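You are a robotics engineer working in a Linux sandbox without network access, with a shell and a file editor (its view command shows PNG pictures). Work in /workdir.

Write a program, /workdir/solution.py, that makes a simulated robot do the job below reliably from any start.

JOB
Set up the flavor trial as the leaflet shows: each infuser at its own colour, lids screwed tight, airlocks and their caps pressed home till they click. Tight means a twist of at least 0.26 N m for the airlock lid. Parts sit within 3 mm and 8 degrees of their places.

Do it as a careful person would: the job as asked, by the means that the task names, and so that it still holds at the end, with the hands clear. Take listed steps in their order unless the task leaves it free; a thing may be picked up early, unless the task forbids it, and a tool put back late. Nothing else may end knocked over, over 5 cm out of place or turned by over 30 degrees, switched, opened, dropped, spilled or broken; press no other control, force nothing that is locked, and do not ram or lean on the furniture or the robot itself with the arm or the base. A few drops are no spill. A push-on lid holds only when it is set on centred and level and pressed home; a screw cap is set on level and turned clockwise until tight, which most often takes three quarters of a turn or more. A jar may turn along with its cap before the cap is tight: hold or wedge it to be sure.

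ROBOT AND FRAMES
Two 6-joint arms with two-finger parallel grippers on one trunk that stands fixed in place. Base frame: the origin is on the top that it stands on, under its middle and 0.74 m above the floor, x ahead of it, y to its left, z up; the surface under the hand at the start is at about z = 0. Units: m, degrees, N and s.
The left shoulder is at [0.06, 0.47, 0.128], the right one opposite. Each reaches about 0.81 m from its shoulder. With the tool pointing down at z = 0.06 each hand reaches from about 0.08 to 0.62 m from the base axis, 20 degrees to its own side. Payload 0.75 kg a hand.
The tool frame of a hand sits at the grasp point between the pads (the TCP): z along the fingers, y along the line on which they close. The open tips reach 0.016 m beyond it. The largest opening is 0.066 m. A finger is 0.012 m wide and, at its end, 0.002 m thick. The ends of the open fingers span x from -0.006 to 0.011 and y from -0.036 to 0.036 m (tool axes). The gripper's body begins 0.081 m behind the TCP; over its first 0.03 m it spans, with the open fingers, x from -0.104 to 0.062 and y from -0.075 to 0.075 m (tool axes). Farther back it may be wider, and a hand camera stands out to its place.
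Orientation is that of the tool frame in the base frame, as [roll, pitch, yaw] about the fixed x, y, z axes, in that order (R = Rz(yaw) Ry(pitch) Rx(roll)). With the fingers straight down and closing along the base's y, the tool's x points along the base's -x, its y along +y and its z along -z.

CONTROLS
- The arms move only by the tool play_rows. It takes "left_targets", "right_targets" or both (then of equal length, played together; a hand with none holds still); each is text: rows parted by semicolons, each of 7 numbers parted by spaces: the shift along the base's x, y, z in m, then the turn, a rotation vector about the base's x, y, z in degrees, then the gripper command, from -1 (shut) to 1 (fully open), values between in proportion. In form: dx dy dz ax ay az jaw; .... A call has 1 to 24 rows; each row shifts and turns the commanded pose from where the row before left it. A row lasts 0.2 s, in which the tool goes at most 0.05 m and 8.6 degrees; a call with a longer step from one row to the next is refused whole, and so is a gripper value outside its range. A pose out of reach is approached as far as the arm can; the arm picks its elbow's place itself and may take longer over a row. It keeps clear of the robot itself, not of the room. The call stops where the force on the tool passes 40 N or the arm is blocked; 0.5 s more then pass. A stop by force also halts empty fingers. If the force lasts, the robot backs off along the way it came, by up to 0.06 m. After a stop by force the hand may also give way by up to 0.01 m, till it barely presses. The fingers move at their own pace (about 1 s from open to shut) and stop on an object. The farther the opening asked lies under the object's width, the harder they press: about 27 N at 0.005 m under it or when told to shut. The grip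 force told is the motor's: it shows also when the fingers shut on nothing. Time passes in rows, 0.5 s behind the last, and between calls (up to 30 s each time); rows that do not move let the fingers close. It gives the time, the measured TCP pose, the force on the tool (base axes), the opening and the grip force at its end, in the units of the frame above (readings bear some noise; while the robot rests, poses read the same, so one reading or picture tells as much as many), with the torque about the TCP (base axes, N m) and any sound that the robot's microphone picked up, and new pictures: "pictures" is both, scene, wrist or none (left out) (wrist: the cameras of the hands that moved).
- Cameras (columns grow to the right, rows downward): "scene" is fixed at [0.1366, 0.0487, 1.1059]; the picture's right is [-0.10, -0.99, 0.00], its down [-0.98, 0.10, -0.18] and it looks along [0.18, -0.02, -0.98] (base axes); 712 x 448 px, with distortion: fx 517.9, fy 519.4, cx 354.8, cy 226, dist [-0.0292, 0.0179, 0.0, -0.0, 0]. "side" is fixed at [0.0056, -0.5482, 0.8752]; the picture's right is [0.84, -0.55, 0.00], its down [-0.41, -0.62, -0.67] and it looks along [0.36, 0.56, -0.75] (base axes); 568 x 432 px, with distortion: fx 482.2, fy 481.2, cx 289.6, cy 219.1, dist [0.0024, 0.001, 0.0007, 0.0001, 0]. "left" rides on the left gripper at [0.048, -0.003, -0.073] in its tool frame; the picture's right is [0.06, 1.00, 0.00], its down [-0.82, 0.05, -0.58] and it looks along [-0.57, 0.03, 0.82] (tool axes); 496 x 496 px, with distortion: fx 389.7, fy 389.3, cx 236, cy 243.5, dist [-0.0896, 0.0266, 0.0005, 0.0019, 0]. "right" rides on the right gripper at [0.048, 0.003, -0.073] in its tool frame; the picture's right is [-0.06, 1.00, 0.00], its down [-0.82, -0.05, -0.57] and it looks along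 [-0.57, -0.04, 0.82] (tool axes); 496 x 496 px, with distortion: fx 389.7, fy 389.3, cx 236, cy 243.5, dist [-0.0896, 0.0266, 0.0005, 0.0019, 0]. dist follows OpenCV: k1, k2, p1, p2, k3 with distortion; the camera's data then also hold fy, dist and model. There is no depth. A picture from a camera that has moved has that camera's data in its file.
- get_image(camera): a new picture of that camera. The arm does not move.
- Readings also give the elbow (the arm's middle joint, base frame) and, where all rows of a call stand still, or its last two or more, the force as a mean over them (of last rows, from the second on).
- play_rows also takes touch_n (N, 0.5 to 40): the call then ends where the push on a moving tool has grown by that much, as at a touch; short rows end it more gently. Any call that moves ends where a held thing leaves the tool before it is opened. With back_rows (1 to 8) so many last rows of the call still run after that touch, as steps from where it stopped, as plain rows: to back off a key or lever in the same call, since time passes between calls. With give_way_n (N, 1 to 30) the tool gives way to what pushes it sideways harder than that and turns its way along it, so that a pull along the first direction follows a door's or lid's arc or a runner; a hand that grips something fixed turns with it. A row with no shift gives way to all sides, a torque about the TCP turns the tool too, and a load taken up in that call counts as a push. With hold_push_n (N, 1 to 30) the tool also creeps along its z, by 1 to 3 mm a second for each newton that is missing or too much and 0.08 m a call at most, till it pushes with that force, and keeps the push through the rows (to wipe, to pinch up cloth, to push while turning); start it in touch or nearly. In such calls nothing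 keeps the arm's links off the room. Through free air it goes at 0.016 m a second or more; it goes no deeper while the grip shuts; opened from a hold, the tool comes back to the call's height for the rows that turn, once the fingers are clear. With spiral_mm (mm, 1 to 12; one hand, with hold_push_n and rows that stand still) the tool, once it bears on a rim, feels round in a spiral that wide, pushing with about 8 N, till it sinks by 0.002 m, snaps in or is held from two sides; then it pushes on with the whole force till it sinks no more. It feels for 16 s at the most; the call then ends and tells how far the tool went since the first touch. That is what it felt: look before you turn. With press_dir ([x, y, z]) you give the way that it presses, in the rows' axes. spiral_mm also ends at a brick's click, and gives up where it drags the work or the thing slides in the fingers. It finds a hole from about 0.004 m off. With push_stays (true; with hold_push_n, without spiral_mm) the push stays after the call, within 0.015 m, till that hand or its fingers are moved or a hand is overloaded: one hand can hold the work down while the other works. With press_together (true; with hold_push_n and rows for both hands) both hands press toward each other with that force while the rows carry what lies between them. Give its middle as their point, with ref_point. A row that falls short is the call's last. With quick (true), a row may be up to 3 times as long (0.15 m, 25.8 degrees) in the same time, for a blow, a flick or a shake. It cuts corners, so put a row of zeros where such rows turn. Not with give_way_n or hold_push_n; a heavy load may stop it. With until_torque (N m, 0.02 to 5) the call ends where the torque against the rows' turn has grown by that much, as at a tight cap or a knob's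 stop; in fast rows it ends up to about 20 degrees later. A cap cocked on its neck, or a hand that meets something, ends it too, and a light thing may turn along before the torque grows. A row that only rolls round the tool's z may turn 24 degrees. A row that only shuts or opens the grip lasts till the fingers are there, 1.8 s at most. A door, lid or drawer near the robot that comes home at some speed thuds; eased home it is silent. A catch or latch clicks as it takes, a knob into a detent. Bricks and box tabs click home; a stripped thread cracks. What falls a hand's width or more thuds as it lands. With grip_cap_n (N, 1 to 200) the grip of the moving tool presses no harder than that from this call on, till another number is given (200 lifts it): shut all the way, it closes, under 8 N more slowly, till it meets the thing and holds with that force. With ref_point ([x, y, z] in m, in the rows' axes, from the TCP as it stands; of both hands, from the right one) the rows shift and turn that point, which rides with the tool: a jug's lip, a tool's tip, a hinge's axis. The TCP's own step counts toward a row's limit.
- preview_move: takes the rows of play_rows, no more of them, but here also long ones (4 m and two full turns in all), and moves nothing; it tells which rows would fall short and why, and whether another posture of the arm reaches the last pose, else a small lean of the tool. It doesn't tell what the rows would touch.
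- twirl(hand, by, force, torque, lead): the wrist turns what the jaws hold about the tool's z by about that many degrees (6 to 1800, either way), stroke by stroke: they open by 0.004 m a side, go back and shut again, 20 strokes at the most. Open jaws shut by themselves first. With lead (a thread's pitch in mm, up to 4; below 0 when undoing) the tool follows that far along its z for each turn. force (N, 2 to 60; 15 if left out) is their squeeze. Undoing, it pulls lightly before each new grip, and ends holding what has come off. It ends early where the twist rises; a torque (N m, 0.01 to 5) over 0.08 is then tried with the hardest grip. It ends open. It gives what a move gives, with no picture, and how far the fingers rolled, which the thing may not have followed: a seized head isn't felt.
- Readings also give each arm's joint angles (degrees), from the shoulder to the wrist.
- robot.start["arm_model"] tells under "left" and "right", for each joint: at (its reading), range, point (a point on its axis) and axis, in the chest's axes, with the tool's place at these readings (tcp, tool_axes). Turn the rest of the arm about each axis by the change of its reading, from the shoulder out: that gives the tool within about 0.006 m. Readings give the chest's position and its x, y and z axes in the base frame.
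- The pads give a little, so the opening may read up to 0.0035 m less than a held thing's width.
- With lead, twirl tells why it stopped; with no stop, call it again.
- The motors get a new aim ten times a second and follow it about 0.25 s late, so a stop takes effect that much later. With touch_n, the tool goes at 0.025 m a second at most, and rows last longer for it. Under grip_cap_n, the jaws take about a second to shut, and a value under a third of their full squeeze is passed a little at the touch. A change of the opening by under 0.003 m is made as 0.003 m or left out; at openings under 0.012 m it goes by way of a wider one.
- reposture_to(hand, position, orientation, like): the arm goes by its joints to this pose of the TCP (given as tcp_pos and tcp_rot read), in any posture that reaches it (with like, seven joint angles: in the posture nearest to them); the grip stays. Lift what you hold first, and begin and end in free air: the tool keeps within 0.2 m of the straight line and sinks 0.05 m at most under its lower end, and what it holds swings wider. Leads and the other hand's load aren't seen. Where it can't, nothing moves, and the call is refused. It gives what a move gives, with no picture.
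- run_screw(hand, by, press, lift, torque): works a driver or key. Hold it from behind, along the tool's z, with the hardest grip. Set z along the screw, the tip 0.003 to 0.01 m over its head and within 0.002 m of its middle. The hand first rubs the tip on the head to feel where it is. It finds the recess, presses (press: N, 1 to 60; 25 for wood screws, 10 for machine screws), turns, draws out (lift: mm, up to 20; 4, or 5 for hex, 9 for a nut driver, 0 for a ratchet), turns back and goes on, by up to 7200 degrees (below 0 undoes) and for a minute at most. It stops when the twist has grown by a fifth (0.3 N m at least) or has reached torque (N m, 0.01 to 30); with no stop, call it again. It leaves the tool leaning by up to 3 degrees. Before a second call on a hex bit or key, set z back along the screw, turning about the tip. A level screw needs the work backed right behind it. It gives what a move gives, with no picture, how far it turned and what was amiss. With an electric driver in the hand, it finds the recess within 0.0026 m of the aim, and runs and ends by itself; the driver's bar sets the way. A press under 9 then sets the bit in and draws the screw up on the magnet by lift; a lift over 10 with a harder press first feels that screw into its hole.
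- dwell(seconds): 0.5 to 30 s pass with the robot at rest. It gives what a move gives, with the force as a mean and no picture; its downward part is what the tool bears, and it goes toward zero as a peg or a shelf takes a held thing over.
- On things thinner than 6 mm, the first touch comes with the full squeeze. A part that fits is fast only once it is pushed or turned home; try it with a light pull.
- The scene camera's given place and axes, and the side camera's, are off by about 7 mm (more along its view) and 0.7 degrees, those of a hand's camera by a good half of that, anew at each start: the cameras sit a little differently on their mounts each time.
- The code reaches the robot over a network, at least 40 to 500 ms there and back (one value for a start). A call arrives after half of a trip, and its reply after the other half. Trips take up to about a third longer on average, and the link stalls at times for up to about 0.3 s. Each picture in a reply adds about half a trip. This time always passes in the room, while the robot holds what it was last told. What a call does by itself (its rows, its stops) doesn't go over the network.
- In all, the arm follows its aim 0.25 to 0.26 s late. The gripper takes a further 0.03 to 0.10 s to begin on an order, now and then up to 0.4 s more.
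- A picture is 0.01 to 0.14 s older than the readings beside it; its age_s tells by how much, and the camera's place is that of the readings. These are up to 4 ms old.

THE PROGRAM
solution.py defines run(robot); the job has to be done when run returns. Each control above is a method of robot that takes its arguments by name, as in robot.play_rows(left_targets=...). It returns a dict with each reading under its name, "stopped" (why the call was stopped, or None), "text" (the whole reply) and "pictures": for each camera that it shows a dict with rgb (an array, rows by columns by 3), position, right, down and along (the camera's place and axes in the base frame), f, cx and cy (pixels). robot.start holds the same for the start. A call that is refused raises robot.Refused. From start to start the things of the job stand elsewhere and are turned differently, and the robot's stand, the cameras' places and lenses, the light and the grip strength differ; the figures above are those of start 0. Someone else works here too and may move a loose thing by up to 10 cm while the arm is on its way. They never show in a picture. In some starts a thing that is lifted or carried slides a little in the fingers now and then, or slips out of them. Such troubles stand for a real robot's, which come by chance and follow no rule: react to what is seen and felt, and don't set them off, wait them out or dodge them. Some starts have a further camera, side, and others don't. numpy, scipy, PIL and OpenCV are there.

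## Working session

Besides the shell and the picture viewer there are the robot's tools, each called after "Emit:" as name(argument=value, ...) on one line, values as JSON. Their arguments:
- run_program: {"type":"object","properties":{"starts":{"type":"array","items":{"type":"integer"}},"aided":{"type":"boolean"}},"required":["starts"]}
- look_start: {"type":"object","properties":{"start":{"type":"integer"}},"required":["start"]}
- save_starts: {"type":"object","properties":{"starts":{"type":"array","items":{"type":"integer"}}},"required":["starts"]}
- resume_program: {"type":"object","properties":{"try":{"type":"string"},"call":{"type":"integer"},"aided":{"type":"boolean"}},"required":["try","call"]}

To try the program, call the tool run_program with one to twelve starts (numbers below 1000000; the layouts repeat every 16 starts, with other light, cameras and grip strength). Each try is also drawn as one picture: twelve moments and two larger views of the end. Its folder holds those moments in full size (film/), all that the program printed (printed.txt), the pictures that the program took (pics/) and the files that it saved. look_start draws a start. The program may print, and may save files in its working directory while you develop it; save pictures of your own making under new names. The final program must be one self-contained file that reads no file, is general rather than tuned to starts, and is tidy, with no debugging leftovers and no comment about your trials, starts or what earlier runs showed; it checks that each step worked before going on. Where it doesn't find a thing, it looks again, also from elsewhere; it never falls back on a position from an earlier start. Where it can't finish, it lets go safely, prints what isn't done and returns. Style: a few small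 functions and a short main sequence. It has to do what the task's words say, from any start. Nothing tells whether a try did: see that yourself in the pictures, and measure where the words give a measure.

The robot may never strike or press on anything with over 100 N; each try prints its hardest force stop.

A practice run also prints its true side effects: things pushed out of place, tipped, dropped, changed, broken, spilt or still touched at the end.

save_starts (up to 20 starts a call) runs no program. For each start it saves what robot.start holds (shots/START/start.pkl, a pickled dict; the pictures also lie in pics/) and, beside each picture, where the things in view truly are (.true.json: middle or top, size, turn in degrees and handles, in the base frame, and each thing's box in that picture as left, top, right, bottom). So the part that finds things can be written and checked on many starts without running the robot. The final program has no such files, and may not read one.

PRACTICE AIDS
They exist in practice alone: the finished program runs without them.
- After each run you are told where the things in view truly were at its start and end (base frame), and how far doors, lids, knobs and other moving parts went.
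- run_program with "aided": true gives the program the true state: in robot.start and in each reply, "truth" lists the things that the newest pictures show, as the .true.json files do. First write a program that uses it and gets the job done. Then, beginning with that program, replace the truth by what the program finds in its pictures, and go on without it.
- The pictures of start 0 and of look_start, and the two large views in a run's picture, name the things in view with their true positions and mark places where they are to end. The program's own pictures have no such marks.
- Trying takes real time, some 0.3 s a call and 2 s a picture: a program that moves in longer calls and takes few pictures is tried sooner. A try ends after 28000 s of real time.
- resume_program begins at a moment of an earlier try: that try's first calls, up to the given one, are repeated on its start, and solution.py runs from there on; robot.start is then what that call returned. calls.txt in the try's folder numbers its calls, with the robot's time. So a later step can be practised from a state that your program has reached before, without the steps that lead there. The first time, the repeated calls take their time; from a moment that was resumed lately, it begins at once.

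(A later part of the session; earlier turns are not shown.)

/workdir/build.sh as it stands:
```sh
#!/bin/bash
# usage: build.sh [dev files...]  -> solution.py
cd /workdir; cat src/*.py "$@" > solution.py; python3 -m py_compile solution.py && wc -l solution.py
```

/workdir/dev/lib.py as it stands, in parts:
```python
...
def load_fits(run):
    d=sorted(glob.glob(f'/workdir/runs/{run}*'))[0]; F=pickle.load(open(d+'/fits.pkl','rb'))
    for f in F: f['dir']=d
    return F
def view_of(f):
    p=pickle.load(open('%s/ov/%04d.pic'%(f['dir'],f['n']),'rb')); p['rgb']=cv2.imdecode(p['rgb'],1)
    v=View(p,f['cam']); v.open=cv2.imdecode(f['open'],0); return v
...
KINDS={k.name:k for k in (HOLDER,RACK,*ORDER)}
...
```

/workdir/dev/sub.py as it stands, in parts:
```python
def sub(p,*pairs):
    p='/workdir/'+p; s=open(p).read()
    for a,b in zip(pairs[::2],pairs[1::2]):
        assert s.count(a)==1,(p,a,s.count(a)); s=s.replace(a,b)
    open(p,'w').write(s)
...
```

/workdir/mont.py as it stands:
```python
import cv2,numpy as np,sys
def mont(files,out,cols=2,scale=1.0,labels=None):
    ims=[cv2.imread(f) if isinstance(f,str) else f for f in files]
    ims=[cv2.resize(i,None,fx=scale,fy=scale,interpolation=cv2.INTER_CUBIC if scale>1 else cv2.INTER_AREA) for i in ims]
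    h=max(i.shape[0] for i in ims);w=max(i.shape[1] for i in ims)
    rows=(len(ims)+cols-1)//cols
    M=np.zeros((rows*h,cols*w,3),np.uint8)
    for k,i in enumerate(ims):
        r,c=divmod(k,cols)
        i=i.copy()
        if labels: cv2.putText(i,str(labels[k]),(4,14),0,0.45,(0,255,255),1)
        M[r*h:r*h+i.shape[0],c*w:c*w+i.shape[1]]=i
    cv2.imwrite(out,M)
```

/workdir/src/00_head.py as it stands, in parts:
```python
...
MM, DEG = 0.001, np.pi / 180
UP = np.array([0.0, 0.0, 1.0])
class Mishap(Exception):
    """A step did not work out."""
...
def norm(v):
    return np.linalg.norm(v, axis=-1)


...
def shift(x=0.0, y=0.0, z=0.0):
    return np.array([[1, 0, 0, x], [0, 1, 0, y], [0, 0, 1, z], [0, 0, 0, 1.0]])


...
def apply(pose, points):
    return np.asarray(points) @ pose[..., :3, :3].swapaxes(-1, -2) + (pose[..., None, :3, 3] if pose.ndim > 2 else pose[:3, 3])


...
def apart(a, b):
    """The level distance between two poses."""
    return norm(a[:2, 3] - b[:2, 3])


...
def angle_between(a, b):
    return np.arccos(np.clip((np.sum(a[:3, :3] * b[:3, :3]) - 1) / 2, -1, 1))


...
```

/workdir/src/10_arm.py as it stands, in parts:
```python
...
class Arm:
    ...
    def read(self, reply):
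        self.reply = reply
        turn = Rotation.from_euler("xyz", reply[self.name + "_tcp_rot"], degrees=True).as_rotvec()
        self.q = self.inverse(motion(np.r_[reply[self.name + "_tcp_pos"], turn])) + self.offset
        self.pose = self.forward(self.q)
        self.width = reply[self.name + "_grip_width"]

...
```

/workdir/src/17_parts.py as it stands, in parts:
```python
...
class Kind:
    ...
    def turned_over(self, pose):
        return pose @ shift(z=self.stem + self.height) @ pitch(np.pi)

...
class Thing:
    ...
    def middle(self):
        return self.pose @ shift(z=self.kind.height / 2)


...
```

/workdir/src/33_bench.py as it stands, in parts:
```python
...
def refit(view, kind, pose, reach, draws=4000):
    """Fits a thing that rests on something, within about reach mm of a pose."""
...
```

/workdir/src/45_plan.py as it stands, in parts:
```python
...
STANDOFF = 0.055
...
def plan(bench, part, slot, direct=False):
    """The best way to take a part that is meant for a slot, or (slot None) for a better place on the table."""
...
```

```bash
cd /workdir && cat src/50_skills.py
```

```text
# ---------------------------------------------------------------- taking and putting

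def pick_up(bench, move):
    """Looks at the part from close by till the plan holds, closes on it and checks the grip. Gives the final plan."""
    part, kind = move.part, move.part.kind
    for _ in range(4):
        if (arm := move.arm) is None:
            raise Mishap(f"the {kind.name} is out of reach")
        arm.opening = move.opening
        bench.travel(arm, move.take @ shift(z=-STANDOFF))
        if not bench.examine(arm.view(), part, 8):
            raise Mishap(f"the {kind.name} is not where it was")
        move = plan(bench, part, move.slot)
        if move.arm is arm and apart(arm.pose, move.take @ shift(z=-STANDOFF)) < 0.015 and angle_between(arm.pose, move.take) < 12 * DEG:
            break
    else:
        raise Mishap(f"no way to take the {kind.name} was found")
    arm.opening, seen, short = move.opening, part.middle(), shift(z=kind.hold + kind.depth - kind.height - 0.02)
    line_up(arm, move.take @ short, 1.2 * MM)
    if not bench.examine(arm.view(), part, 3, either_way=True) or angle_between(part.pose, seen) > 12 * DEG:
        raise Mishap(f"the {kind.name} does not lie as it seemed")
    take = shift(*(part.middle() - seen)[:3, 3]) @ move.take
    if apart(take, move.take) > 0.003:
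        line_up(arm, take @ short, 1.2 * MM)
    reach_in(arm, take)
    arm.grip(0)
    arm.held, arm.grasp, part.slot = part, squared(inv(part.pose) @ arm.pose), None
    check_grip(arm)
    return move


def line_up(arm, pose, within=0.7 * MM):
    """Brings the tool exactly to a pose close by."""
    arm.aim = arm.q
    arm.go(arm.line(shift(z=0.006) @ pose))
    arm.settle(pose, within)


def reach_in(arm, pose):
    """Brings the open fingers round a part."""
    arm.go(arm.line(pose, 0.01))
    if 0.003 < (inv(arm.pose) @ pose)[2, 3] < 0.008:
        arm.aim = arm.q
        arm.go(arm.line(pose, 0.01))
    if (inv(arm.pose) @ pose)[2, 3] > 0.004:
        arm.blocked()


def untwisted(grasp):
    """The same grasp with the round part turned about its axis so that the fingers close along its y."""
    return spin(np.pi / 2 - bearing(grasp[:3, 1])) @ grasp


def squared(grasp):
    """The grasp that the pads make of it: they bring the part to their middle, with its axis across their line."""
    grasp = untwisted(grasp)
    return shift(grasp[0, 3], 0, grasp[2, 3]) @ pitch(np.arctan2(grasp[0, 2], grasp[2, 2]))


def holding(arm):
    return 1.4 * arm.held.kind.radius < arm.width < 2 * arm.held.kind.radius + 0.002


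def check_grip(arm):
    if not holding(arm):
        raise Slip(f"the {arm.held.kind.name} is not between the fingers as it should be")


def see_held(arm, view):
    """Measures how the part lies in the fingers. Tells whether it is seen there."""
    part, kind = arm.held, IN_HAND.get(arm.held.kind, arm.held.kind)
    check_grip(arm)
    grasp = squared(arm.grasp)
    for slide, swivel in ((2, 7 if part.kind is BODY else 3), (6, 9)):
        found = fit(view, kind.edges, arm.pose @ inv(grasp), spread(slide, 0.7, slide, 0.7, swivel, 0.01), apply(grasp, [PAD, 0, kind.depth]))
        if found.match > kind.least:
            part.pose, arm.grasp = found.pose, untwisted(inv(found.pose) @ arm.pose)
            return True
    return False


def see_place(bench, view, kind, slot):
    """Measures where a part of this kind has to go: its pose when it is home, or None if that place is not seen."""
    seated = [part for part in bench.parts if part.slot is not None]
    at = np.array([*SLOTS[slot], HOLDER.height])
    found = fit(view.without(seated), HOLDER.edges, bench.holder.pose, spread(3, 3, 1.5, 0.2, 0.2, 0.7), at)
    place = shift(*apply(found.pose, [*SLOTS[slot], kind.seat]))
    if found.match < HOLDER.least or found.seen < 0.07:
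        place = bench.place(kind, slot)
        if kind not in GOES_ON:
            return None
    else:
        bench.holder.pose = on_table(found.pose)
    if kind not in GOES_ON:
        return place
    base = next(part for part in bench.stack(slot) if part.kind is GOES_ON[kind])
    found = see_in_stack(view, base.kind, shift(z=base.kind.seat - kind.seat) @ place, 0.8)
    if found is None:
        return None
    base.pose = found.pose
    return shift(z=kind.seat - kind.entry) @ shift(*apply(found.pose, [0, 0, kind.entry - base.kind.seat]))


def see_in_stack(view, kind, pose, rise):
    """Fits a part of a stack, which may have rocked in its pocket. Gives None if it is not there."""
    shape = IN_STACK.get(kind, kind)
    found = fit(view, shape.edges, pose, spread(1.5, 1.5, rise, 1.5, 1.5, 0.01), UP * (0.03 - kind.seat))
    if kind is BODY and fit(view, CUP.edges, found.pose, spread(0.3, 0.3, 1.2, 0.5, 0.5, 0.01), draws=300).match < CUP.least:
        return None
    return found if found.match > shape.least and found.seen > 0.2 else None


def put_in(bench, arm, slot):
    """Lines the held part up with its place by sight, lowers it into it and lets go."""
    part, kind = arm.held, arm.held.kind
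    turn = plan_put(bench, arm, kind, squared(arm.grasp), slot, bench.solids(bench.stack(slot)))[1]
    if turn is None:
        raise Mishap(f"the {kind.name}'s place is out of reach")
    bench.travel(arm, bench.place(kind, slot) @ spin(turn) @ peek_pose(kind, arm.grasp))
    view = arm.view()
    if not see_held(arm, view):
        raise Mishap(f"the {kind.name} is not seen in the fingers")
    seat = see_place(bench, view.without([part], 5), kind, slot)
    if seat is None:
        arm.blocked(f"the {kind.name}'s place is not seen")
    with suppress(Slip):
        feel_in(arm, seat @ spin(turn))
    part.slot, part.pose = slot, seat
    let_go(arm)
    check_seat(arm.view(), part)
    part.done = arm.clicked or kind not in FASTENINGS


def feel_in(arm, seat):
    """Lowers the held part till it is seen to be in. Where it meets a rim, it hops on along a spiral."""
    kind, first = arm.held.kind, arm.grasp
    for k in range(18):
        if angle_between(arm.grasp, first) > 12 * DEG:
            break
        aside = (0.0005 + 0.009 * kind.hold) * k**0.6
        grasp, seated = arm.grasp, seat @ shift(aside * np.cos(2.4 * k), aside * np.sin(2.4 * k)) @ arm.grasp
        lower(arm, seated, kind)
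        if see_held(arm, arm.view()) and apply(inv(seat) @ arm.held.pose, ring(2 * kind.radius, kind.seat)[:, :3])[:, 2].max() < kind.inside:
            return
        arm.aim, arm.grasp = arm.q, grasp
        arm.go(arm.line(shift(z=kind.entry + 0.009 - kind.seat) @ seated))
        see_held(arm, arm.view())
    arm.blocked(f"the {kind.name} does not go in")


def lower(arm, seated, kind):
    """Takes the held part down through the entry of its place in short steps, till it is there or rests on something."""
    def at(height):
        return shift(z=height - kind.seat) @ seated

    arm.clicked, height, free_lag = False, kind.entry + 0.005, np.inf
    line_up(arm, at(height))
    while True:
        lag = (arm.pose - at(height))[2, 3]
        free_lag = np.clip(lag, 0, free_lag)
        if height + lag < kind.release + 0.001 or lag > free_lag + 0.004:
            return
        height -= 0.0035
        arm.go(arm.line(at(height), 0.003))


def let_go(arm):
    """Eases off, opens and draws back along the fingers."""
    part, arm.held = arm.held, None
    arm.relax()
    arm.grip(opening_for(part.kind))
    if part.kind is LID and part.slot is not None:
        come_off_lid(arm)
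    arm.go(arm.line(arm.pose @ shift(z=-STANDOFF)))


def come_off_lid(arm):
    """A lid may cling to one of the open pads and would be lifted with it. Sliding the fingers down a little frees it."""
    aside = 0
    for _ in range(4):
        arm.go(arm.line(shift(z=-0.003) @ arm.forward(arm.aim) @ shift(y=aside / 2)))
        found = fit(arm.view(), LID.edges, shift(z=0.003) @ arm.pose @ inv(squared(arm.grasp)), spread(2, 2.5, 3, 2, 2, 0.01))
        aside = apply(inv(arm.pose) @ found.pose, UP * LID.hold)[1]
        if abs(aside) < 0.0033:
            break


def check_seat(view, part):
    """Makes sure that a part is in its place and stands straight there."""
    kind, seat = part.kind, part.pose
    found = see_in_stack(view, kind, *((shift(z=0.003) @ seat, 3) if kind is LID else (seat, 1.2)))
    astray = fit(view, CLOSE_UP.get(kind, kind).edges, shift(z=0.004) @ seat, spread(4, 4, 4, 10, 10, 0.01), UP * kind.height / 2)
    if astray.match > 0.15 + (found.match if found else kind.least) and (askew(astray.pose) or not found):
        found = astray
    if found is None:
        part.slot = part.pose = None
        raise Mishap(f"the {kind.name} did not stay in its place")
    part.pose = found.pose
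    if askew(part.pose):
        raise Mishap(f"the {kind.name} sits askew")


def set_down(bench, arm):
    """Puts the held part on the table."""
    part, rest = arm.held, plan_stop(bench, arm)
    bench.travel(arm, shift(z=0.025) @ rest @ arm.grasp)
    see_held(arm, arm.view())
    line_up(arm, shift(z=0.01) @ rest @ arm.grasp, 0.002)
    arm.go(arm.line(shift(z=-0.001) @ rest @ arm.grasp, 0.004))
    part.pose = rest
    let_go(arm)


def carry(bench, move):
    move = pick_up(bench, move)
    if move.direct:
        put_in(bench, move.arm, move.slot)
    else:
        set_down(bench, move.arm)


# ---------------------------------------------------------------- screwing and pressing

TIGHT = 0.3    # N m beyond the friction of wrist and thread; the job asks for 0.26


def stand_over(bench, part, grasps, opening, roll=None):
    """Brings a hand over a part of a stack and looks at it. Gives the arm, the easiest grasp and the part's pose, taken as upright."""
    solids, place, options = bench.solids(bench.stack(part.slot)), bench.place(part.kind, part.slot), []
    for arm, grasp in product(bench.arms, grasps):
        cost, turn = best_turn(bench, arm, lambda t: [place @ spin(t) @ grasp], opening, solids)
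        if turn is not None:
            options.append((cost + 10 * arm.span(place @ spin(turn) @ grasp) + 100 * (1 + grasp[2, 2]), turn, arm, grasp))
    if not options:
        raise Mishap(f"the {part.kind.name} is out of reach")
    _, turn, arm, grasp = min(options, key=lambda option: option[0])
    if roll is not None:
        turn += arm.sign * arm.inverse(place @ spin(turn) @ grasp)[5] - roll
    arm.opening = max(opening, 0.05)
    bench.travel(arm, arm.raised(place @ spin(turn) @ grasp, place[2, 3] + part.kind.height + 0.04))
    part.pose = place
    check_seat(arm.view(), part)
    return arm, grasp, shift(*apply(part.pose, UP * grasp[2, 3])) @ shift(z=-grasp[2, 3]) @ spin(turn)


def screw_down(bench, lid):
    """Runs the lid down its thread in long strokes. To tighten it, the jar is leant till it wedges in its pocket."""
    running = []
    for finishing in (False, False, True, False, True):
        arm, grasp, pose = stand_over(bench, lid, [shift(z=0.018) @ leaning(0)], WIDEST, -155 * DEG)
        line_up(arm, shift(z=0.02) @ pose @ grasp, 1.2 * MM)
        reach_in(arm, pose @ grasp)
        arm.grip(0, 200 if finishing else 20)
        arm.held, arm.grasp = lid, grasp
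        check_grip(arm)
        if finishing:
            lid.done = tighten(arm, pose, bench.holder.pose[:3, 1], np.median(running[:5])) > TIGHT
        else:
            running += [twist(arm, pose, 61 * DEG) for _ in range(5)]
        let_go(arm)
        if lid.done:
            return
    raise Mishap("the lid does not get tight")


def tighten(arm, centre, axis, friction):
    """Leans the stack about an axis, step by step, while turning its lid, and sets it upright again. Gives the largest twist."""
    most = 0
    for lean in np.arange(4.5, 9.1, 0.75) * DEG:
        most = max(most, twist(arm, centre, 7 * DEG, lean * axis) - friction)
        if most > 1.3 * TIGHT:
            break
    twist(arm, centre, 7 * DEG)
    return most


def twist(arm, centre, angle, lean=np.zeros(3)):
    """Turns the held lid clockwise, bearing on it lightly, with its stack leant by a rotation vector. Gives the wrist's torque."""
    upright = shift(*centre[:2, 3], arm.pose[2, 3]) @ leaning(bearing(-arm.forward(arm.aim)[:3, 0]) - angle)
    q = arm.inverse(motion(np.r_[0, 0, 0, lean], np.r_[centre[:2, 3], 0.02]) @ upright) + arm.leaning_on(5 * -UP)
    arm.go([np.r_[q[:5], roll] for roll in np.linspace(arm.aim[5], q[5], int(angle / (6.5 * DEG)) + 2)[1:]])
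    return -arm.pose[:3, 2] @ arm.reply[arm.name + "_moment"]


def press_home(bench, part):
    """Presses straight down, harder and harder, till the part snaps in. A body is pressed on the tube in its mouth."""
    opening, sunk = (0.0, 0.006) if part.kind is BODY else (0.012, 0)
    tips = [shift(z=part.kind.height - sunk) @ leaning(0, tilt * DEG) @ shift(-PAD, 0, -0.015) for tilt in (0, -8, 8)]
    arm, grasp, pose = stand_over(bench, part, tips, opening)
    arm.grip(opening)
    arm.clicked = False
    line_up(arm, shift(z=sunk + 0.005) @ pose @ grasp)
    arm.go(arm.line(shift(z=0.001) @ pose @ grasp, 0.004))
    for force in range(8, 50, 5):
        rise = (arm.pose - pose @ grasp)[2, 3]
        if rise < -0.006 or arm.play([arm.inverse(shift(z=rise) @ pose @ grasp) + arm.leaning_on(force * -UP)] * 2) or arm.clicked:
            break
    part.done = arm.clicked
    arm.relax()
    arm.go(arm.line(shift(z=sunk + 0.02) @ arm.pose))
    if not part.done:
        raise Mishap(f"the {part.kind.name} did not click")


FASTENINGS = {LID: screw_down, BODY: press_home, CAP: press_home}
```

```bash
cd /workdir && cat dev/sub.py dev/lib.py && cat dev/zoom.py && cat dl.sh cl.sh && ls runs | tail -12 && df -h /workdir | tail -1
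```

```text
def sub(p,*pairs):
    p='/workdir/'+p; s=open(p).read()
    for a,b in zip(pairs[::2],pairs[1::2]):
        assert s.count(a)==1,(p,a,s.count(a)); s=s.replace(a,b)
    open(p,'w').write(s)
def between(p,a,b,new):
    p='/workdir/'+p; s=open(p).read(); i=s.index(a); j=s.index(b,i+1) if b else len(s); open(p,'w').write(s[:i]+new+s[j:])
import glob,pickle,json,sys
exec(''.join(open(f).read() for f in sorted(glob.glob('/workdir/src/*.py'))))
np.set_printoptions(suppress=True, precision=1, linewidth=220)
def load_fits(run):
    d=sorted(glob.glob(f'/workdir/runs/{run}*'))[0]; F=pickle.load(open(d+'/fits.pkl','rb'))
    for f in F: f['dir']=d
    return F
def view_of(f):
    p=pickle.load(open('%s/ov/%04d.pic'%(f['dir'],f['n']),'rb')); p['rgb']=cv2.imdecode(p['rgb'],1)
    v=View(p,f['cam']); v.open=cv2.imdecode(f['open'],0); return v
def draw(v,edges_for,pose,col=(0,255,0),im=None):
    im=v.rgb[...,::-1].copy() if im is None else im
    uv,_,seen=v.lay(edges_for((inv(pose)@v.pose)[:3,3]),pose)
    for p,s in zip(uv,seen):
        if abs(p).max()<5000: cv2.circle(im,(int(round(p[0])),int(round(p[1]))),1,col if s else (128,128,128),-1)
    return im
class _R: pass
def bench_at(run, call):
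    d=sorted(glob.glob(f'/workdir/runs/{run}*'))[0]; st=pickle.load(open(f'{d}/st/{call}.pkl','rb'))
    r=_R(); r.start=pickle.load(open('/workdir/shots/0/start.pkl','rb')); b=Bench(r)
    for a,x in zip(b.arms,st['arms']): vars(a).update(x,robot=r)
    vars(b).update(st['bench'],robot=r); b.clutter=b.clutter.astype(np.float32)
    for t,x in zip([b.holder,b.rack,*b.parts],st['things']): vars(t).update(x)
    return b
def pic_of(run,n):
    d=sorted(glob.glob(f'/workdir/runs/{run}*'))[0]; p=pickle.load(open('%s/ov/%04d.pic'%(d,n),'rb')); p['rgb']=cv2.imdecode(p['rgb'],1); return p
def load_drops(run='039'):
    D=[]
    for f in sorted(glob.glob(f'/workdir/runs/{run}_start*/drops.pkl')):
        for d in pickle.load(open(f,'rb')): d['s']=int(f.split('start')[1].split('/')[0]); D.append(d)
    return D
def kept(p):
    v=View(dict(p,rgb=cv2.imdecode(p['rgb'],1)),p['cam']); v.open=cv2.imdecode(p['open'],0); return v
KINDS={k.name:k for k in (HOLDER,RACK,*ORDER)}
sys.path.insert(0,'/workdir')
from mont import mont
def crop(im,c,r): c=np.array(c).astype(int)+400; return cv2.copyMakeBorder(im,400,400,400,400,0)[c[1]-r:c[1]+r,c[0]-r:c[0]+r].copy()
exec(open('/workdir/dev/lib.py').read())
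# zoom.py RUN kind radius s:n,s:n [cols] [draw]
ims=[];lab=[];FF={}
for sn in sys.argv[4].split(','):
    s,n=sn.split(':'); n=int(n); F=FF.setdefault(s,None) or load_fits(sys.argv[1]+'_start'+s); FF[s]=F
    G=[f for f in F if f['n']==n and sys.argv[2] in (f['kind'] or '')]; f=max(G,key=lambda f:f['match']); v=view_of(f); k=KINDS[f['kind']]
    c=v.project([[0,0,k.height/2]],f['pose'])[0]
    im=draw(v,k.edges,f['pose']) if len(sys.argv)>6 else v.rgb[...,::-1]
    ims.append(cv2.resize(crop(im,c,int(sys.argv[3]))[::-1,::-1],(300,300),interpolation=cv2.INTER_CUBIC)); lab.append(sn)
mont(ims,'v/a.png',cols=int(sys.argv[5]) if len(sys.argv)>5 else 4,labels=lab)
#!/bin/bash
awk -v a=$3 -v b=$4 '{n=substr($1,2)+0} n>=a && n<=b' runs/$1_start$2/dev.txt | cut -c1-${5:-200}
#!/bin/bash
# cl.sh RUN START from to
awk -v a=$3 -v b=$4 '$1>=a && $1<=b' runs/$1_start$2/calls.log | cut -c1-${5:-175}
048_start98
048_start99
049_start112
049_start114
049_start115
049_start117
049_start118
049_start120
049_start123
049_start124
049_start125
049_start126
/dev/vda        252G   11G   71G  14% /
```

```bash
cd /workdir && cat > /tmp/e1.py <<'EOF'
exec(open('/workdir/dev/sub.py').read())
sub('src/50_skills.py', '''    for _ in range(4):
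        if (arm := move.arm) is None:
            raise Mishap(f"the {kind.name} is out of reach")
        arm.opening = move.opening
''', '''    for replans in (2, 1, 0):
        if (arm := move.arm) is None:
            raise Mishap(f"the {kind.name} is out of reach")
        arm.opening, seen = move.opening, part.middle()
''', '''        move = plan(bench, part, move.slot)
        if move.arm is arm and apart(arm.pose, move.take @ shift(z=-STANDOFF)) < 0.015 and angle_between(arm.pose, move.take) < 12 * DEG:
            break
    else:
        raise Mishap(f"no way to take the {kind.name} was found")
    arm.opening, seen, short = move.opening, part.middle(), shift(z=kind.hold + kind.depth - kind.height - 0.02)
''', '''        if replans:
            move, seen = plan(bench, part, move.slot), part.middle()
        if move.arm is arm and apart(arm.pose, move.take @ shift(z=-STANDOFF)) < 0.015 and angle_between(arm.pose, move.take) < 12 * DEG:
            break
    arm.opening, short = move.opening, shift(z=kind.hold + kind.depth - kind.height - 0.02)
''', 'first) > 12 * DEG', 'first) > 20 * DEG')
EOF
python3 /tmp/e1.py && ./build.sh && grep -n "either_way\|fit examine" runs/049_start112/dev.txt | head -5; grep -n "examine bell\|examine cap\|inspect bell\|inspect cap\|DROPPED\|MISHAP" runs/049_start112/dev.txt | cut -c1-150 | head -70
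```

```text
1450 solution.py
77:[71]   fit examine jar 0.56/1.00 moved [-1.7  3.6  1.5] tilt 0.1 | err [-2.7  3.6  1.3] tilt 0
78:[75]   fit examine jar 0.54/1.00 moved [ 1.4 -0.   1.1] tilt 0.3 | err [-1.3  3.6  2.4] tilt 0
79:[75]   fit examine jar 0.39/1.00 moved [ 0.2 -0.1  4.4] tilt 179.8 | err [-1.2  3.4  6.8] tilt 0
103:[143]   fit examine jar 0.54/1.00 moved [-0.9  3.4  1.7] tilt 0.1 | err [-2.9  2.4  1.5] tilt 0
104:[148]   fit examine jar 0.53/1.00 moved [-0.   0.1 -0.4] tilt 0.2 | err [-2.9  2.5  1.1] tilt 0
188:[352] !!! MISHAP the lid does not go in
203:[378] DROPPED lid [118.6  86.8  64.2]
204:[378] !!! MISHAP dropped on purpose
441:[835]   fit examine bell 0.81/1.00 moved [-1.4 -0.9  1.4] tilt 0.0 | err [2.6 0.1 1.1] tilt 0
442:[840]   fit examine bell 0.72/1.00 moved [-0.3 -0.1 -0.3] tilt 0.1 | err [2.3 0.  0.8] tilt 0
443:[840]   fit examine bell 0.72/1.00 moved [ 0.  -0.   0.1] tilt 179.8 | err [2.3 0.  0.9] tilt 0
447:[845] DROPPED airlock bell [162.9 -53.  203.4]
448:[845] !!! MISHAP dropped on purpose
463:[857]   fit inspect bell 0.69/1.00 moved [-0.2  0.5 -1.4] tilt 91.4 | err [ 1.6 -3.1 -3.8] tilt 89
465:[861]   fit examine bell 0.78/1.00 moved [-3.3  1.3 -0.3] tilt 0.1 | err [ 3.7  2.3 -0.6] tilt 0
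466:[864]   fit examine bell 0.88/1.00 moved [ 1.3 -2.1  3.4] tilt 0.1 | err [5.  0.1 2.8] tilt 0
467:[864]   fit examine bell 0.89/1.00 moved [ 0.  -0.   0.4] tilt 179.9 | err [5.1 0.1 3.2] tilt 0
480:[890]   fit examine bell 0.82/1.00 moved [ 4.1 -2.5  1.6] tilt 90.7 | err [ 5.7 -5.5 -2.2] tilt 89
481:[894]   fit examine bell 0.84/1.00 moved [-0.1 -0.5 -0.1] tilt 90.8 | err [ 5.6 -6.  -2.3] tilt 89
482:[894]   fit examine bell 0.84/1.00 moved [-0. -0.  0.] tilt 89.3 | err [ 5.6 -6.  -2.3] tilt 89
487:[899] !!! MISHAP the hand has met something
497:[920]   fit examine bell 0.78/1.00 moved [-5.1  5.   1. ] tilt 0.1 | err [-0.1  0.   0.8] tilt 180
498:[926]   fit examine bell 0.75/1.00 moved [0.5 0.3 0.2] tilt 0.1 | err [0.3 0.4 1. ] tilt 180
499:[926]   fit examine bell 0.75/1.00 moved [ 0.  -0.   0.1] tilt 179.8 | err [0.4 0.4 1.1] tilt 180
560:[1143] !!! MISHAP the airlock bell does not go in
570:[1160]   fit examine bell 0.79/1.00 moved [-1.6 -2.4  1.6] tilt 0.0 | err [-0.6  0.6  1.4] tilt 180
571:[1163]   fit examine bell 0.75/1.00 moved [ 0.3  0.3 -0.9] tilt 0.1 | err [-0.3  0.9  0.4] tilt 180
572:[1163]   fit examine bell 0.75/1.00 moved [ 0.1  0.  -0.1] tilt 179.8 | err [-0.3  1.   0.3] tilt 180
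633:[1382] !!! MISHAP the airlock bell does not go in
643:[1400]   fit examine bell 0.78/1.00 moved [-1.7  1.9  1.3] tilt 0.1 | err [0.3 0.9 1. ] tilt 180
644:[1404]   fit examine bell 0.77/1.00 moved [ 0.3  0.4 -0.2] tilt 0.2 | err [0.7 1.3 0.9] tilt 180
645:[1404]   fit examine bell 0.77/1.00 moved [ 0.   0.  -0.1] tilt 179.7 | err [0.7 1.4 0.8] tilt 180
706:[1630] !!! MISHAP the airlock bell does not go in
716:[1647]   fit examine bell 0.76/1.00 moved [-0.7 -0.6  1.6] tilt 0.1 | err [-0.7  0.4  1.4] tilt 180
717:[1650]   fit examine bell 0.76/1.00 moved [ 0.1  0.6 -0.9] tilt 0.1 | err [-0.5  1.   0.5] tilt 180
718:[1650]   fit examine bell 0.75/1.00 moved [0. 0. 0.] tilt 179.8 | err [-0.5  1.   0.5] tilt 180
731:[1674]   fit examine bell 0.74/1.00 moved [-4.5  2.3  1.1] tilt 0.1 | err [1.5 3.3 0.8] tilt 0
732:[1678]   fit examine bell 0.69/1.00 moved [-0.2 -0.1  0.3] tilt 0.2 | err [1.3 3.2 1.1] tilt 0
733:[1678]   fit examine bell 0.69/1.00 moved [-0.  0.  0.] tilt 179.7 | err [1.3 3.3 1.1] tilt 0
746:[1699]   fit examine cap 0.76/1.00 moved [-4.   0.1  2. ] tilt 0.0
747:[1702]   fit examine cap 0.72/1.00 moved [ 0.3 -0.1 -0.5] tilt 0.1
748:[1702]   fit examine cap 0.41/1.00 moved [-0.4 -0.4 -2.7] tilt 180.0
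772:[1737]   fit examine cap 0.71/1.00 moved [-3.5  0.3  1.1] tilt 0.1 | err [-2.5  1.3  0.8] tilt 0
773:[1740]   fit examine cap 0.65/1.00 moved [-0.   0.6  0. ] tilt 0.1 | err [-2.5  1.9  0.8] tilt 0
774:[1740]   fit examine cap 0.39/1.00 moved [-0.2 -0.1 -1.3] tilt 179.9 | err [-2.7  1.8 -0.5] tilt 0
778:[1745] DROPPED airlock cap [270.5 160.7 211.5]
779:[1745] !!! MISHAP dropped on purpose
790:[1757]   fit inspect cap 0.75/1.00 moved [0.  0.  0.1] tilt 0.1 | err [-1.6 -0.7  0.2] tilt 0
792:[1760]   fit examine cap 0.69/1.00 moved [ 0.8  0.1 -1.2] tilt 0.1 | err [-0.8 -0.6 -0.9] tilt 0
793:[1763]   fit examine cap 0.65/1.00 moved [ 0.2 -0.4  0.2] tilt 0.2 | err [-0.6 -1.  -0.8] tilt 0
794:[1763]   fit examine cap 0.42/1.00 moved [-0.6  0.4 -0.1] tilt 179.7 | err [-1.2 -0.6 -0.9] tilt 0
818:[1801]   fit examine cap 0.80/1.00 moved [ 0.4 -2.2  3.4] tilt 0.0
819:[1805]   fit examine cap 0.77/1.00 moved [ 0.5 -0.4 -1.3] tilt 0.1
820:[1805]   fit examine cap 0.39/1.00 moved [ 0.   0.5 -2.9] tilt 180.0
```

```bash
cd /workdir && python3 dev/zoom.py 049 bell 70 112:840,112:857,112:890,112:894,112:920,112:926,112:1163,112:1678 4 && cp v/a.png v/b.png; for s in 114 115 118; do echo == $s; grep -n "examine bell\|examine cap\|inspect bell\|inspect cap" runs/049_start$s/dev.txt | grep -v "tilt 0$" | cut -c1-130 | head -24; done
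```

```text
== 114
434:[801]   fit inspect bell 0.65/1.00 moved [-0.  -0.   0.1] tilt 87.8 | err [ 3.2 -0.4  0.4] tilt 89
466:[869]   fit examine bell 0.79/1.00 moved [-1.6 -1.9  0.3] tilt 90.5 | err [ 1.6 -2.3  0.7] tilt 89
467:[872]   fit examine bell 0.77/1.00 moved [ 0.4 -0.2  0. ] tilt 90.8 | err [ 2.  -2.5  0.8] tilt 89
468:[872]   fit examine bell 0.77/1.00 moved [-0.   0.1 -0. ] tilt 89.2 | err [ 2.  -2.4  0.7] tilt 89
539:[1107]   fit examine bell 0.72/1.00 moved [4.1 0.6 0.8] tilt 0.1 | err [ 2.1 -0.4  0.6] tilt 180
540:[1112]   fit examine bell 0.70/1.00 moved [-0.3  0.5  0.7] tilt 0.2 | err [1.9 0.1 1.2] tilt 180
541:[1112]   fit examine bell 0.70/1.00 moved [0.  0.  0.1] tilt 179.6 | err [1.9 0.1 1.3] tilt 180
612:[1349]   fit examine bell 0.73/1.00 moved [1.8 0.6 0.7] tilt 0.1 | err [1.8 0.6 0.4] tilt 180
613:[1353]   fit examine bell 0.66/1.00 moved [ 0.1 -0.3  0.1] tilt 0.2 | err [1.9 0.3 0.5] tilt 180
614:[1353]   fit examine bell 0.66/1.00 moved [-0.   0.   0.1] tilt 179.7 | err [1.9 0.3 0.5] tilt 180
685:[1591]   fit examine bell 0.72/1.00 moved [ 0.5 -1.8  0.7] tilt 0.1 | err [1.5 0.2 0.4] tilt 180
686:[1595]   fit examine bell 0.66/1.00 moved [-0.5 -0.1  0.6] tilt 0.3 | err [1.  0.1 1. ] tilt 180
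687:[1595]   fit examine bell 0.68/1.00 moved [-0.   0.   0.2] tilt 179.6 | err [1.  0.2 1.2] tilt 180
758:[1838]   fit examine bell 0.73/1.00 moved [ 2.2 -0.4  0.6] tilt 0.1 | err [ 2.2 -0.4  0.3] tilt 180
759:[1842]   fit examine bell 0.67/1.00 moved [-0.2  0.6  0.7] tilt 0.2 | err [2.  0.2 1. ] tilt 180
760:[1842]   fit examine bell 0.68/1.00 moved [-0.   0.1  0.2] tilt 179.6 | err [2.  0.2 1.2] tilt 180
831:[2086]   fit examine bell 0.72/1.00 moved [ 0.1 -0.5  0.8] tilt 0.1 | err [2.1 0.5 0.5] tilt 180
832:[2090]   fit examine bell 0.65/1.00 moved [ 0.3 -0.3 -0.1] tilt 0.2 | err [2.3 0.2 0.5] tilt 180
833:[2090]   fit examine bell 0.66/1.00 moved [-0.   0.1  0.1] tilt 179.7 | err [2.3 0.2 0.6] tilt 180
904:[2333]   fit examine bell 0.71/1.00 moved [ 1.6 -0.3  1.1] tilt 0.1 | err [1.6 0.7 0.9] tilt 180
905:[2338]   fit examine bell 0.63/1.00 moved [ 0.  -0.2  0.4] tilt 0.3 | err [1.6 0.5 1.3] tilt 180
906:[2338]   fit examine bell 0.64/1.00 moved [-0.   0.   0.2] tilt 179.6 | err [1.6 0.5 1.4] tilt 180
977:[2581]   fit examine bell 0.77/1.00 moved [ 1.6  0.9 -0. ] tilt 0.1 | err [ 1.6  0.9 -0.3] tilt 180
978:[2584]   fit examine bell 0.71/1.00 moved [ 0.3 -0.2  0.4] tilt 0.1 | err [1.9 0.6 0.1] tilt 180
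== 115
528:[972]   fit examine cap 0.69/1.00 moved [-2.2 -1.5  0.8] tilt 0.1
529:[977]   fit examine cap 0.63/1.00 moved [-0.4  0.6  1. ] tilt 0.0
530:[977]   fit examine cap 0.42/1.00 moved [ 0.3 -0.2 -1.6] tilt 179.9
552:[1014]   fit examine cap 0.79/1.00 moved [-0.3 -1.  -2.2] tilt 0.1
553:[1020]   fit examine cap 0.69/1.00 moved [-0.6  0.2  1.5] tilt 0.1
554:[1020]   fit examine cap 0.34/1.00 moved [0.4 0.  0.4] tilt 179.9
570:[1037]   fit inspect cap 0.64/1.00 moved [ 0.1 -0.2 -0.6] tilt 180.0
572:[1044]   fit examine cap 0.63/1.00 moved [ 2.7 -3.6  2.3] tilt 179.9
573:[1048]   fit examine cap 0.56/1.00 moved [-0.   0.1  1.1] tilt 179.9
574:[1048]   fit examine cap 0.69/1.00 moved [-0.8 -0.2  0.3] tilt 0.4
583:[1058]   fit examine cap 0.67/1.00 moved [-2.5  0.5 -3. ] tilt 0.3
584:[1062]   fit examine cap 0.70/1.00 moved [ 1.1 -0.1  2.9] tilt 0.3
585:[1062]   fit examine cap 0.51/1.00 moved [ 0.2  0.  -0.6] tilt 179.7
656:[1274]   fit examine cap 0.71/1.00 moved [-0.9  4.  -1.5] tilt 0.0
657:[1280]   fit examine cap 0.73/1.00 moved [ 0.6 -1.   3.4] tilt 0.0
658:[1280]   fit examine cap 0.64/1.00 moved [ 0.4  0.6 -1.9] tilt 180.0
681:[1313]   fit examine cap 0.35/1.00 moved [ 1.4 -3.3 -2.5] tilt 13.0
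693:[1324]   fit inspect cap 0.22/1.00 moved [-0.   0.  -0.1] tilt 89.1
696:[1327]   fit inspect cap 0.55/1.00 moved [-0.3  0.1 -0. ] tilt 85.5
698:[1330]   fit examine cap 0.17/0.98 moved [20.2  0.4 -0. ] tilt 86.0
710:[1341]   fit inspect cap 0.43/1.00 moved [-0.4  0.9  0.7] tilt 77.0
712:[1345]   fit examine cap 0.20/1.00 moved [ 4.7  0.3 -1.1] tilt 81.7
724:[1356]   fit inspect cap 0.42/1.00 moved [ 0.5 -0.3  0.4] tilt 79.6
726:[1360]   fit examine cap 0.20/1.00 moved [13.   2.9  0.7] tilt 80.1
== 118
515:[969]   fit inspect bell 0.65/1.00 moved [0.1 0.1 0.1] tilt 91.7 | err [-3.6 -2.3  0.7] tilt 90
517:[972]   fit examine bell 0.66/1.00 moved [-2.   1.9  0.1] tilt 92.5 | err [-5.5 -0.4  0.7] tilt 90
518:[977]   fit examine bell 0.63/1.00 moved [-0.8 -0.4  0.3] tilt 92.4 | err [-6.3 -0.8  1. ] tilt 90
519:[977]   fit examine bell 0.64/1.00 moved [-0.3 -0.  -0.2] tilt 87.4 | err [-6.6 -0.9  0.8] tilt 90
529:[990]   fit examine bell 0.77/1.00 moved [4.3 0.6 0.9] tilt 90.5 | err [-2.  -0.3  1.9] tilt 90
530:[995]   fit examine bell 0.78/1.00 moved [-0.8  0.3  1.3] tilt 90.7 | err [-2.8  0.1  3.2] tilt 90
531:[995]   fit examine bell 0.78/1.00 moved [-0.1  0.1  0.1] tilt 89.2 | err [-2.9  0.1  3.3] tilt 90
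540:[1008]   fit examine bell 0.63/1.00 moved [ 1.1 -0.6 -2.8] tilt 90.6 | err [-1.7 -0.5  0.4] tilt 90
541:[1012]   fit examine bell 0.60/1.00 moved [ 0.1 -0.5 -0.4] tilt 91.2 | err [-1.6 -1.   0. ] tilt 90
542:[1012]   fit examine bell 0.60/1.00 moved [-0.  0. -0.] tilt 88.4 | err [-1.7 -1.   0. ] tilt 90
552:[1024]   fit examine bell 0.65/1.00 moved [-3.3 -0.6  0.4] tilt 92.1 | err [-4.9 -1.6  0.5] tilt 90
553:[1028]   fit examine bell 0.69/1.00 moved [-0.2 -0.4 -0. ] tilt 92.4 | err [-5.1 -2.   0.5] tilt 90
554:[1028]   fit examine bell 0.69/1.00 moved [-0.1 -0.  -0.1] tilt 87.3 | err [-5.2 -2.   0.3] tilt 90
565:[1042]   fit examine bell 0.76/1.00 moved [3.1 1.6 1.5] tilt 90.5 | err [-2.  -0.4  2. ] tilt 90
566:[1046]   fit examine bell 0.65/1.00 moved [0.1 0.4 0.9] tilt 90.8 | err [-1.9 -0.   2.9] tilt 90
567:[1051]   fit examine bell 0.67/1.00 moved [-1.1  0.   0.4] tilt 89.1 | err [-3.   0.   3.3] tilt 90
568:[1051]   fit examine bell 0.67/1.00 moved [-0. -0. -0.] tilt 91.0 | err [-3.  -0.   3.2] tilt 90
581:[1076]   fit examine cap 0.73/1.00 moved [-5.1 -2.9  1. ] tilt 0.0
582:[1080]   fit examine cap 0.71/1.00 moved [ 0.5 -0.6 -0. ] tilt 0.0
583:[1080]   fit examine cap 0.45/1.00 moved [ 0.1  0.6 -0.5] tilt 179.9
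630:[1154]   fit examine cap 0.74/1.00 moved [-3.1  0.4  2.5] tilt 0.1
631:[1157]   fit examine cap 0.73/1.00 moved [ 0.  -0.  -0.2] tilt 0.1
632:[1157]   fit examine cap 0.41/1.00 moved [-0.4  0.4 -2.7] tilt 179.9
648:[1174]   fit inspect cap 0.65/1.00 moved [ 0.1 -0.2 -0.5] tilt 180.0
```

View /workdir/v/b.png

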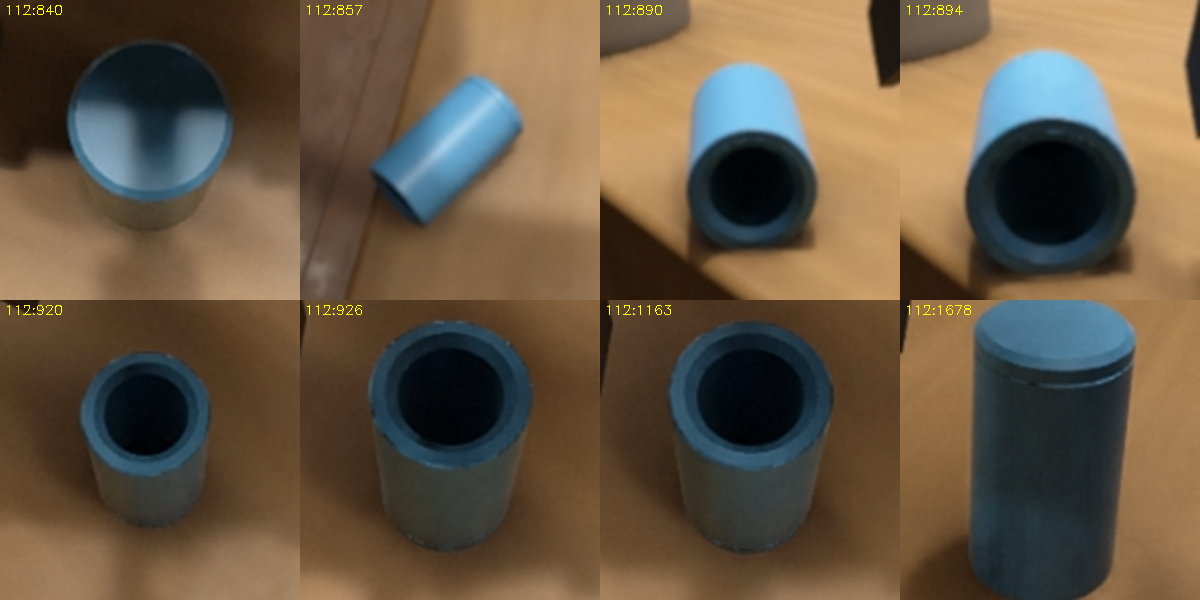

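```bash
cd /workdir && cat > dev/t62.py <<'EOF'
exec(open('/workdir/dev/lib.py').read())
import os
name=sys.argv[1]; K=KINDS[name]
VAR={'airlock bell':[replace(K,rings=(*K.rings[:2],(0.0068,0))),replace(K,rings=(*K.rings[:2],(0.0068,0),(0.0085,0)))],
 'airlock cap':[replace(K,rings=((0.0213,0),(0.0177,0),(0.0207,0.0113))),replace(K,rings=((0.0213,0),(0.019,0),(0.0207,0.0113))),replace(K,rings=((0.0213,0),(0.019,0),(0.0207,0.0113),(0.0195,0.0113)))]}[name]
for d in sorted(glob.glob('/workdir/runs/049_start*'))+sorted(glob.glob('/workdir/runs/048_start*'))[:4]:
    F=load_fits(os.path.basename(d)); G=[f for f in F if f['kind']==name and f['who']=='examine']; cnt={}
    for a,b in zip(G,G[1:]):
        if a['n']!=b['n']: continue
        t=a['truth']; tt=t['tilt'] if t and norm(np.array(t['centre'])-apply(a['pose'],UP*K.height/2))<.02 else None
        key=None if tt is None else round(tt/90); cnt[key]=cnt.get(key,0)+1
        if cnt[key]>(2 if key else 1): continue
        v=view_of(a); out=[]
        for S in VAR:
            f1=refit(v,S,a['prior'],3,1500); f2=refit(v,S,S.turned_over(f1.pose),3,1500)
            out.append('%.2f(%d) %.2f(%d)'%(f1.match,f1.points,f2.match,f2.points))
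        print(os.path.basename(d),a['n'],'true',tt,'prior %.0f'%(np.arccos(a['prior'][2,2].clip(-1,1))/DEG),' | '.join(out),flush=True)
EOF
(timeout 500 python3 dev/t62.py "airlock bell" > /tmp/b.txt &  timeout 500 python3 dev/t62.py "airlock cap" > /tmp/c.txt; wait); cat /tmp/b.txt; echo; cat /tmp/c.txt
```

```text
049_start112 840 true 0 prior 0 0.72(44) 0.44(66) | 0.72(44) 0.29(90)
049_start112 894 true 89 prior 91 0.84(47) 0.72(69) | 0.84(47) 0.69(93)
049_start112 926 true 180 prior 0 0.75(49) 0.70(71) | 0.75(49) 0.68(95)
049_start112 1163 true 180 prior 0 0.75(49) 0.70(71) | 0.75(49) 0.69(95)
049_start114 100 true 0 prior 0 0.64(47) 0.43(69) | 0.64(47) 0.33(93)
049_start114 872 true 89 prior 90 0.77(47) 0.64(69) | 0.77(47) 0.62(93)
049_start114 1112 true 180 prior 0 0.70(47) 0.66(69) | 0.70(47) 0.64(93)
049_start114 1353 true 180 prior 0 0.66(47) 0.66(69) | 0.66(47) 0.63(93)
049_start115 841 true 0 prior 0 0.78(47) 0.55(69) | 0.78(47) 0.44(93)
049_start118 886 true 0 prior 0 0.77(41) 0.50(63) | 0.77(41) 0.38(87)
049_start118 977 true 90 prior 92 0.63(56) 0.46(78) | 0.63(56) 0.41(100)
049_start118 995 true 90 prior 90 0.62(71) 0.78(51) | 0.57(97) 0.78(51)
049_start120 896 true 0 prior 0 0.76(54) 0.53(76) | 0.76(54) 0.44(100)
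049_start123 790 true 0 prior 0 0.79(46) 0.54(68) | 0.79(46) 0.41(92)
049_start125 1002 true 0 prior 0 0.83(26) 0.46(48) | 0.83(26) 0.31(72)
048_start100 721 true 0 prior 0 0.85(26) 0.45(48) | 0.85(26) 0.29(72)
048_start103 756 true 0 prior 0 0.73(49) 0.51(71) | 0.73(49) 0.40(95)
048_start104 748 true 0 prior 0 0.71(52) 0.49(74) | 0.71(52) 0.40(98)
048_start105 719 true 0 prior 0 0.77(47) 0.55(69) | 0.77(47) 0.43(93)

049_start112 1702 true None prior 0 0.72(49) 0.41(79) | 0.72(49) 0.47(79) | 0.59(84) 0.48(79)
049_start112 1740 true 0 prior 0 0.66(56) 0.39(87) | 0.66(56) 0.40(89) | 0.46(91) 0.40(89)
049_start115 933 true 0 prior 0 0.60(53) 0.39(84) | 0.60(53) 0.39(86) | 0.47(88) 0.39(86)
049_start115 977 true None prior 0 0.63(55) 0.42(86) | 0.63(55) 0.39(86) | 0.48(90) 0.39(86)
049_start118 1080 true None prior 0 0.71(51) 0.45(81) | 0.71(51) 0.43(83) | 0.57(85) 0.43(83)
049_start118 1116 true 0 prior 0 0.75(51) 0.47(81) | 0.75(51) 0.46(82) | 0.67(85) 0.46(82)
049_start120 992 true 0 prior 0 0.74(51) 0.45(80) | 0.74(51) 0.44(82) | 0.54(85) 0.44(82)
049_start120 1044 true None prior 0 0.64(56) 0.48(87) | 0.64(56) 0.43(89) | 0.53(91) 0.42(89)
049_start123 884 true None prior 0 0.58(53) 0.36(84) | 0.58(53) 0.36(86) | 0.45(88) 0.36(86)
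049_start123 932 true 0 prior 0 0.67(56) 0.41(84) | 0.67(56) 0.40(86) | 0.58(89) 0.40(86)
049_start125 1109 true 0 prior 0 0.65(53) 0.43(84) | 0.65(53) 0.40(86) | 0.53(88) 0.40(86)
049_start125 1214 true None prior 0 0.71(48) 0.43(76) | 0.71(48) 0.36(78) | 0.55(83) 0.37(78)
048_start100 810 true None prior 0 0.63(51) 0.39(80) | 0.63(51) 0.39(82) | 0.45(86) 0.38(82)
048_start100 853 true 0 prior 0 0.51(56) 0.37(87) | 0.51(56) 0.35(89) | 0.38(91) 0.35(89)
048_start103 846 true None prior 0 0.53(57) 0.40(88) | 0.53(57) 0.40(90) | 0.40(92) 0.40(90)
048_start103 898 true 0 prior 0 0.55(57) 0.42(88) | 0.55(57) 0.42(90) | 0.43(92) 0.42(90)
048_start104 838 true 0 prior 0 0.71(48) 0.41(76) | 0.71(48) 0.38(78) | 0.51(83) 0.38(78)
048_start104 893 true None prior 0 0.60(56) 0.45(84) | 0.60(56) 0.42(86) | 0.48(89) 0.42(86)
048_start105 812 true 0 prior 0 0.71(48) 0.49(76) | 0.71(48) 0.45(78) | 0.64(83) 0.45(78)
048_start105 856 true None prior 0 0.56(58) 0.42(88) | 0.56(58) 0.41(90) | 0.44(92) 0.41(90)
```

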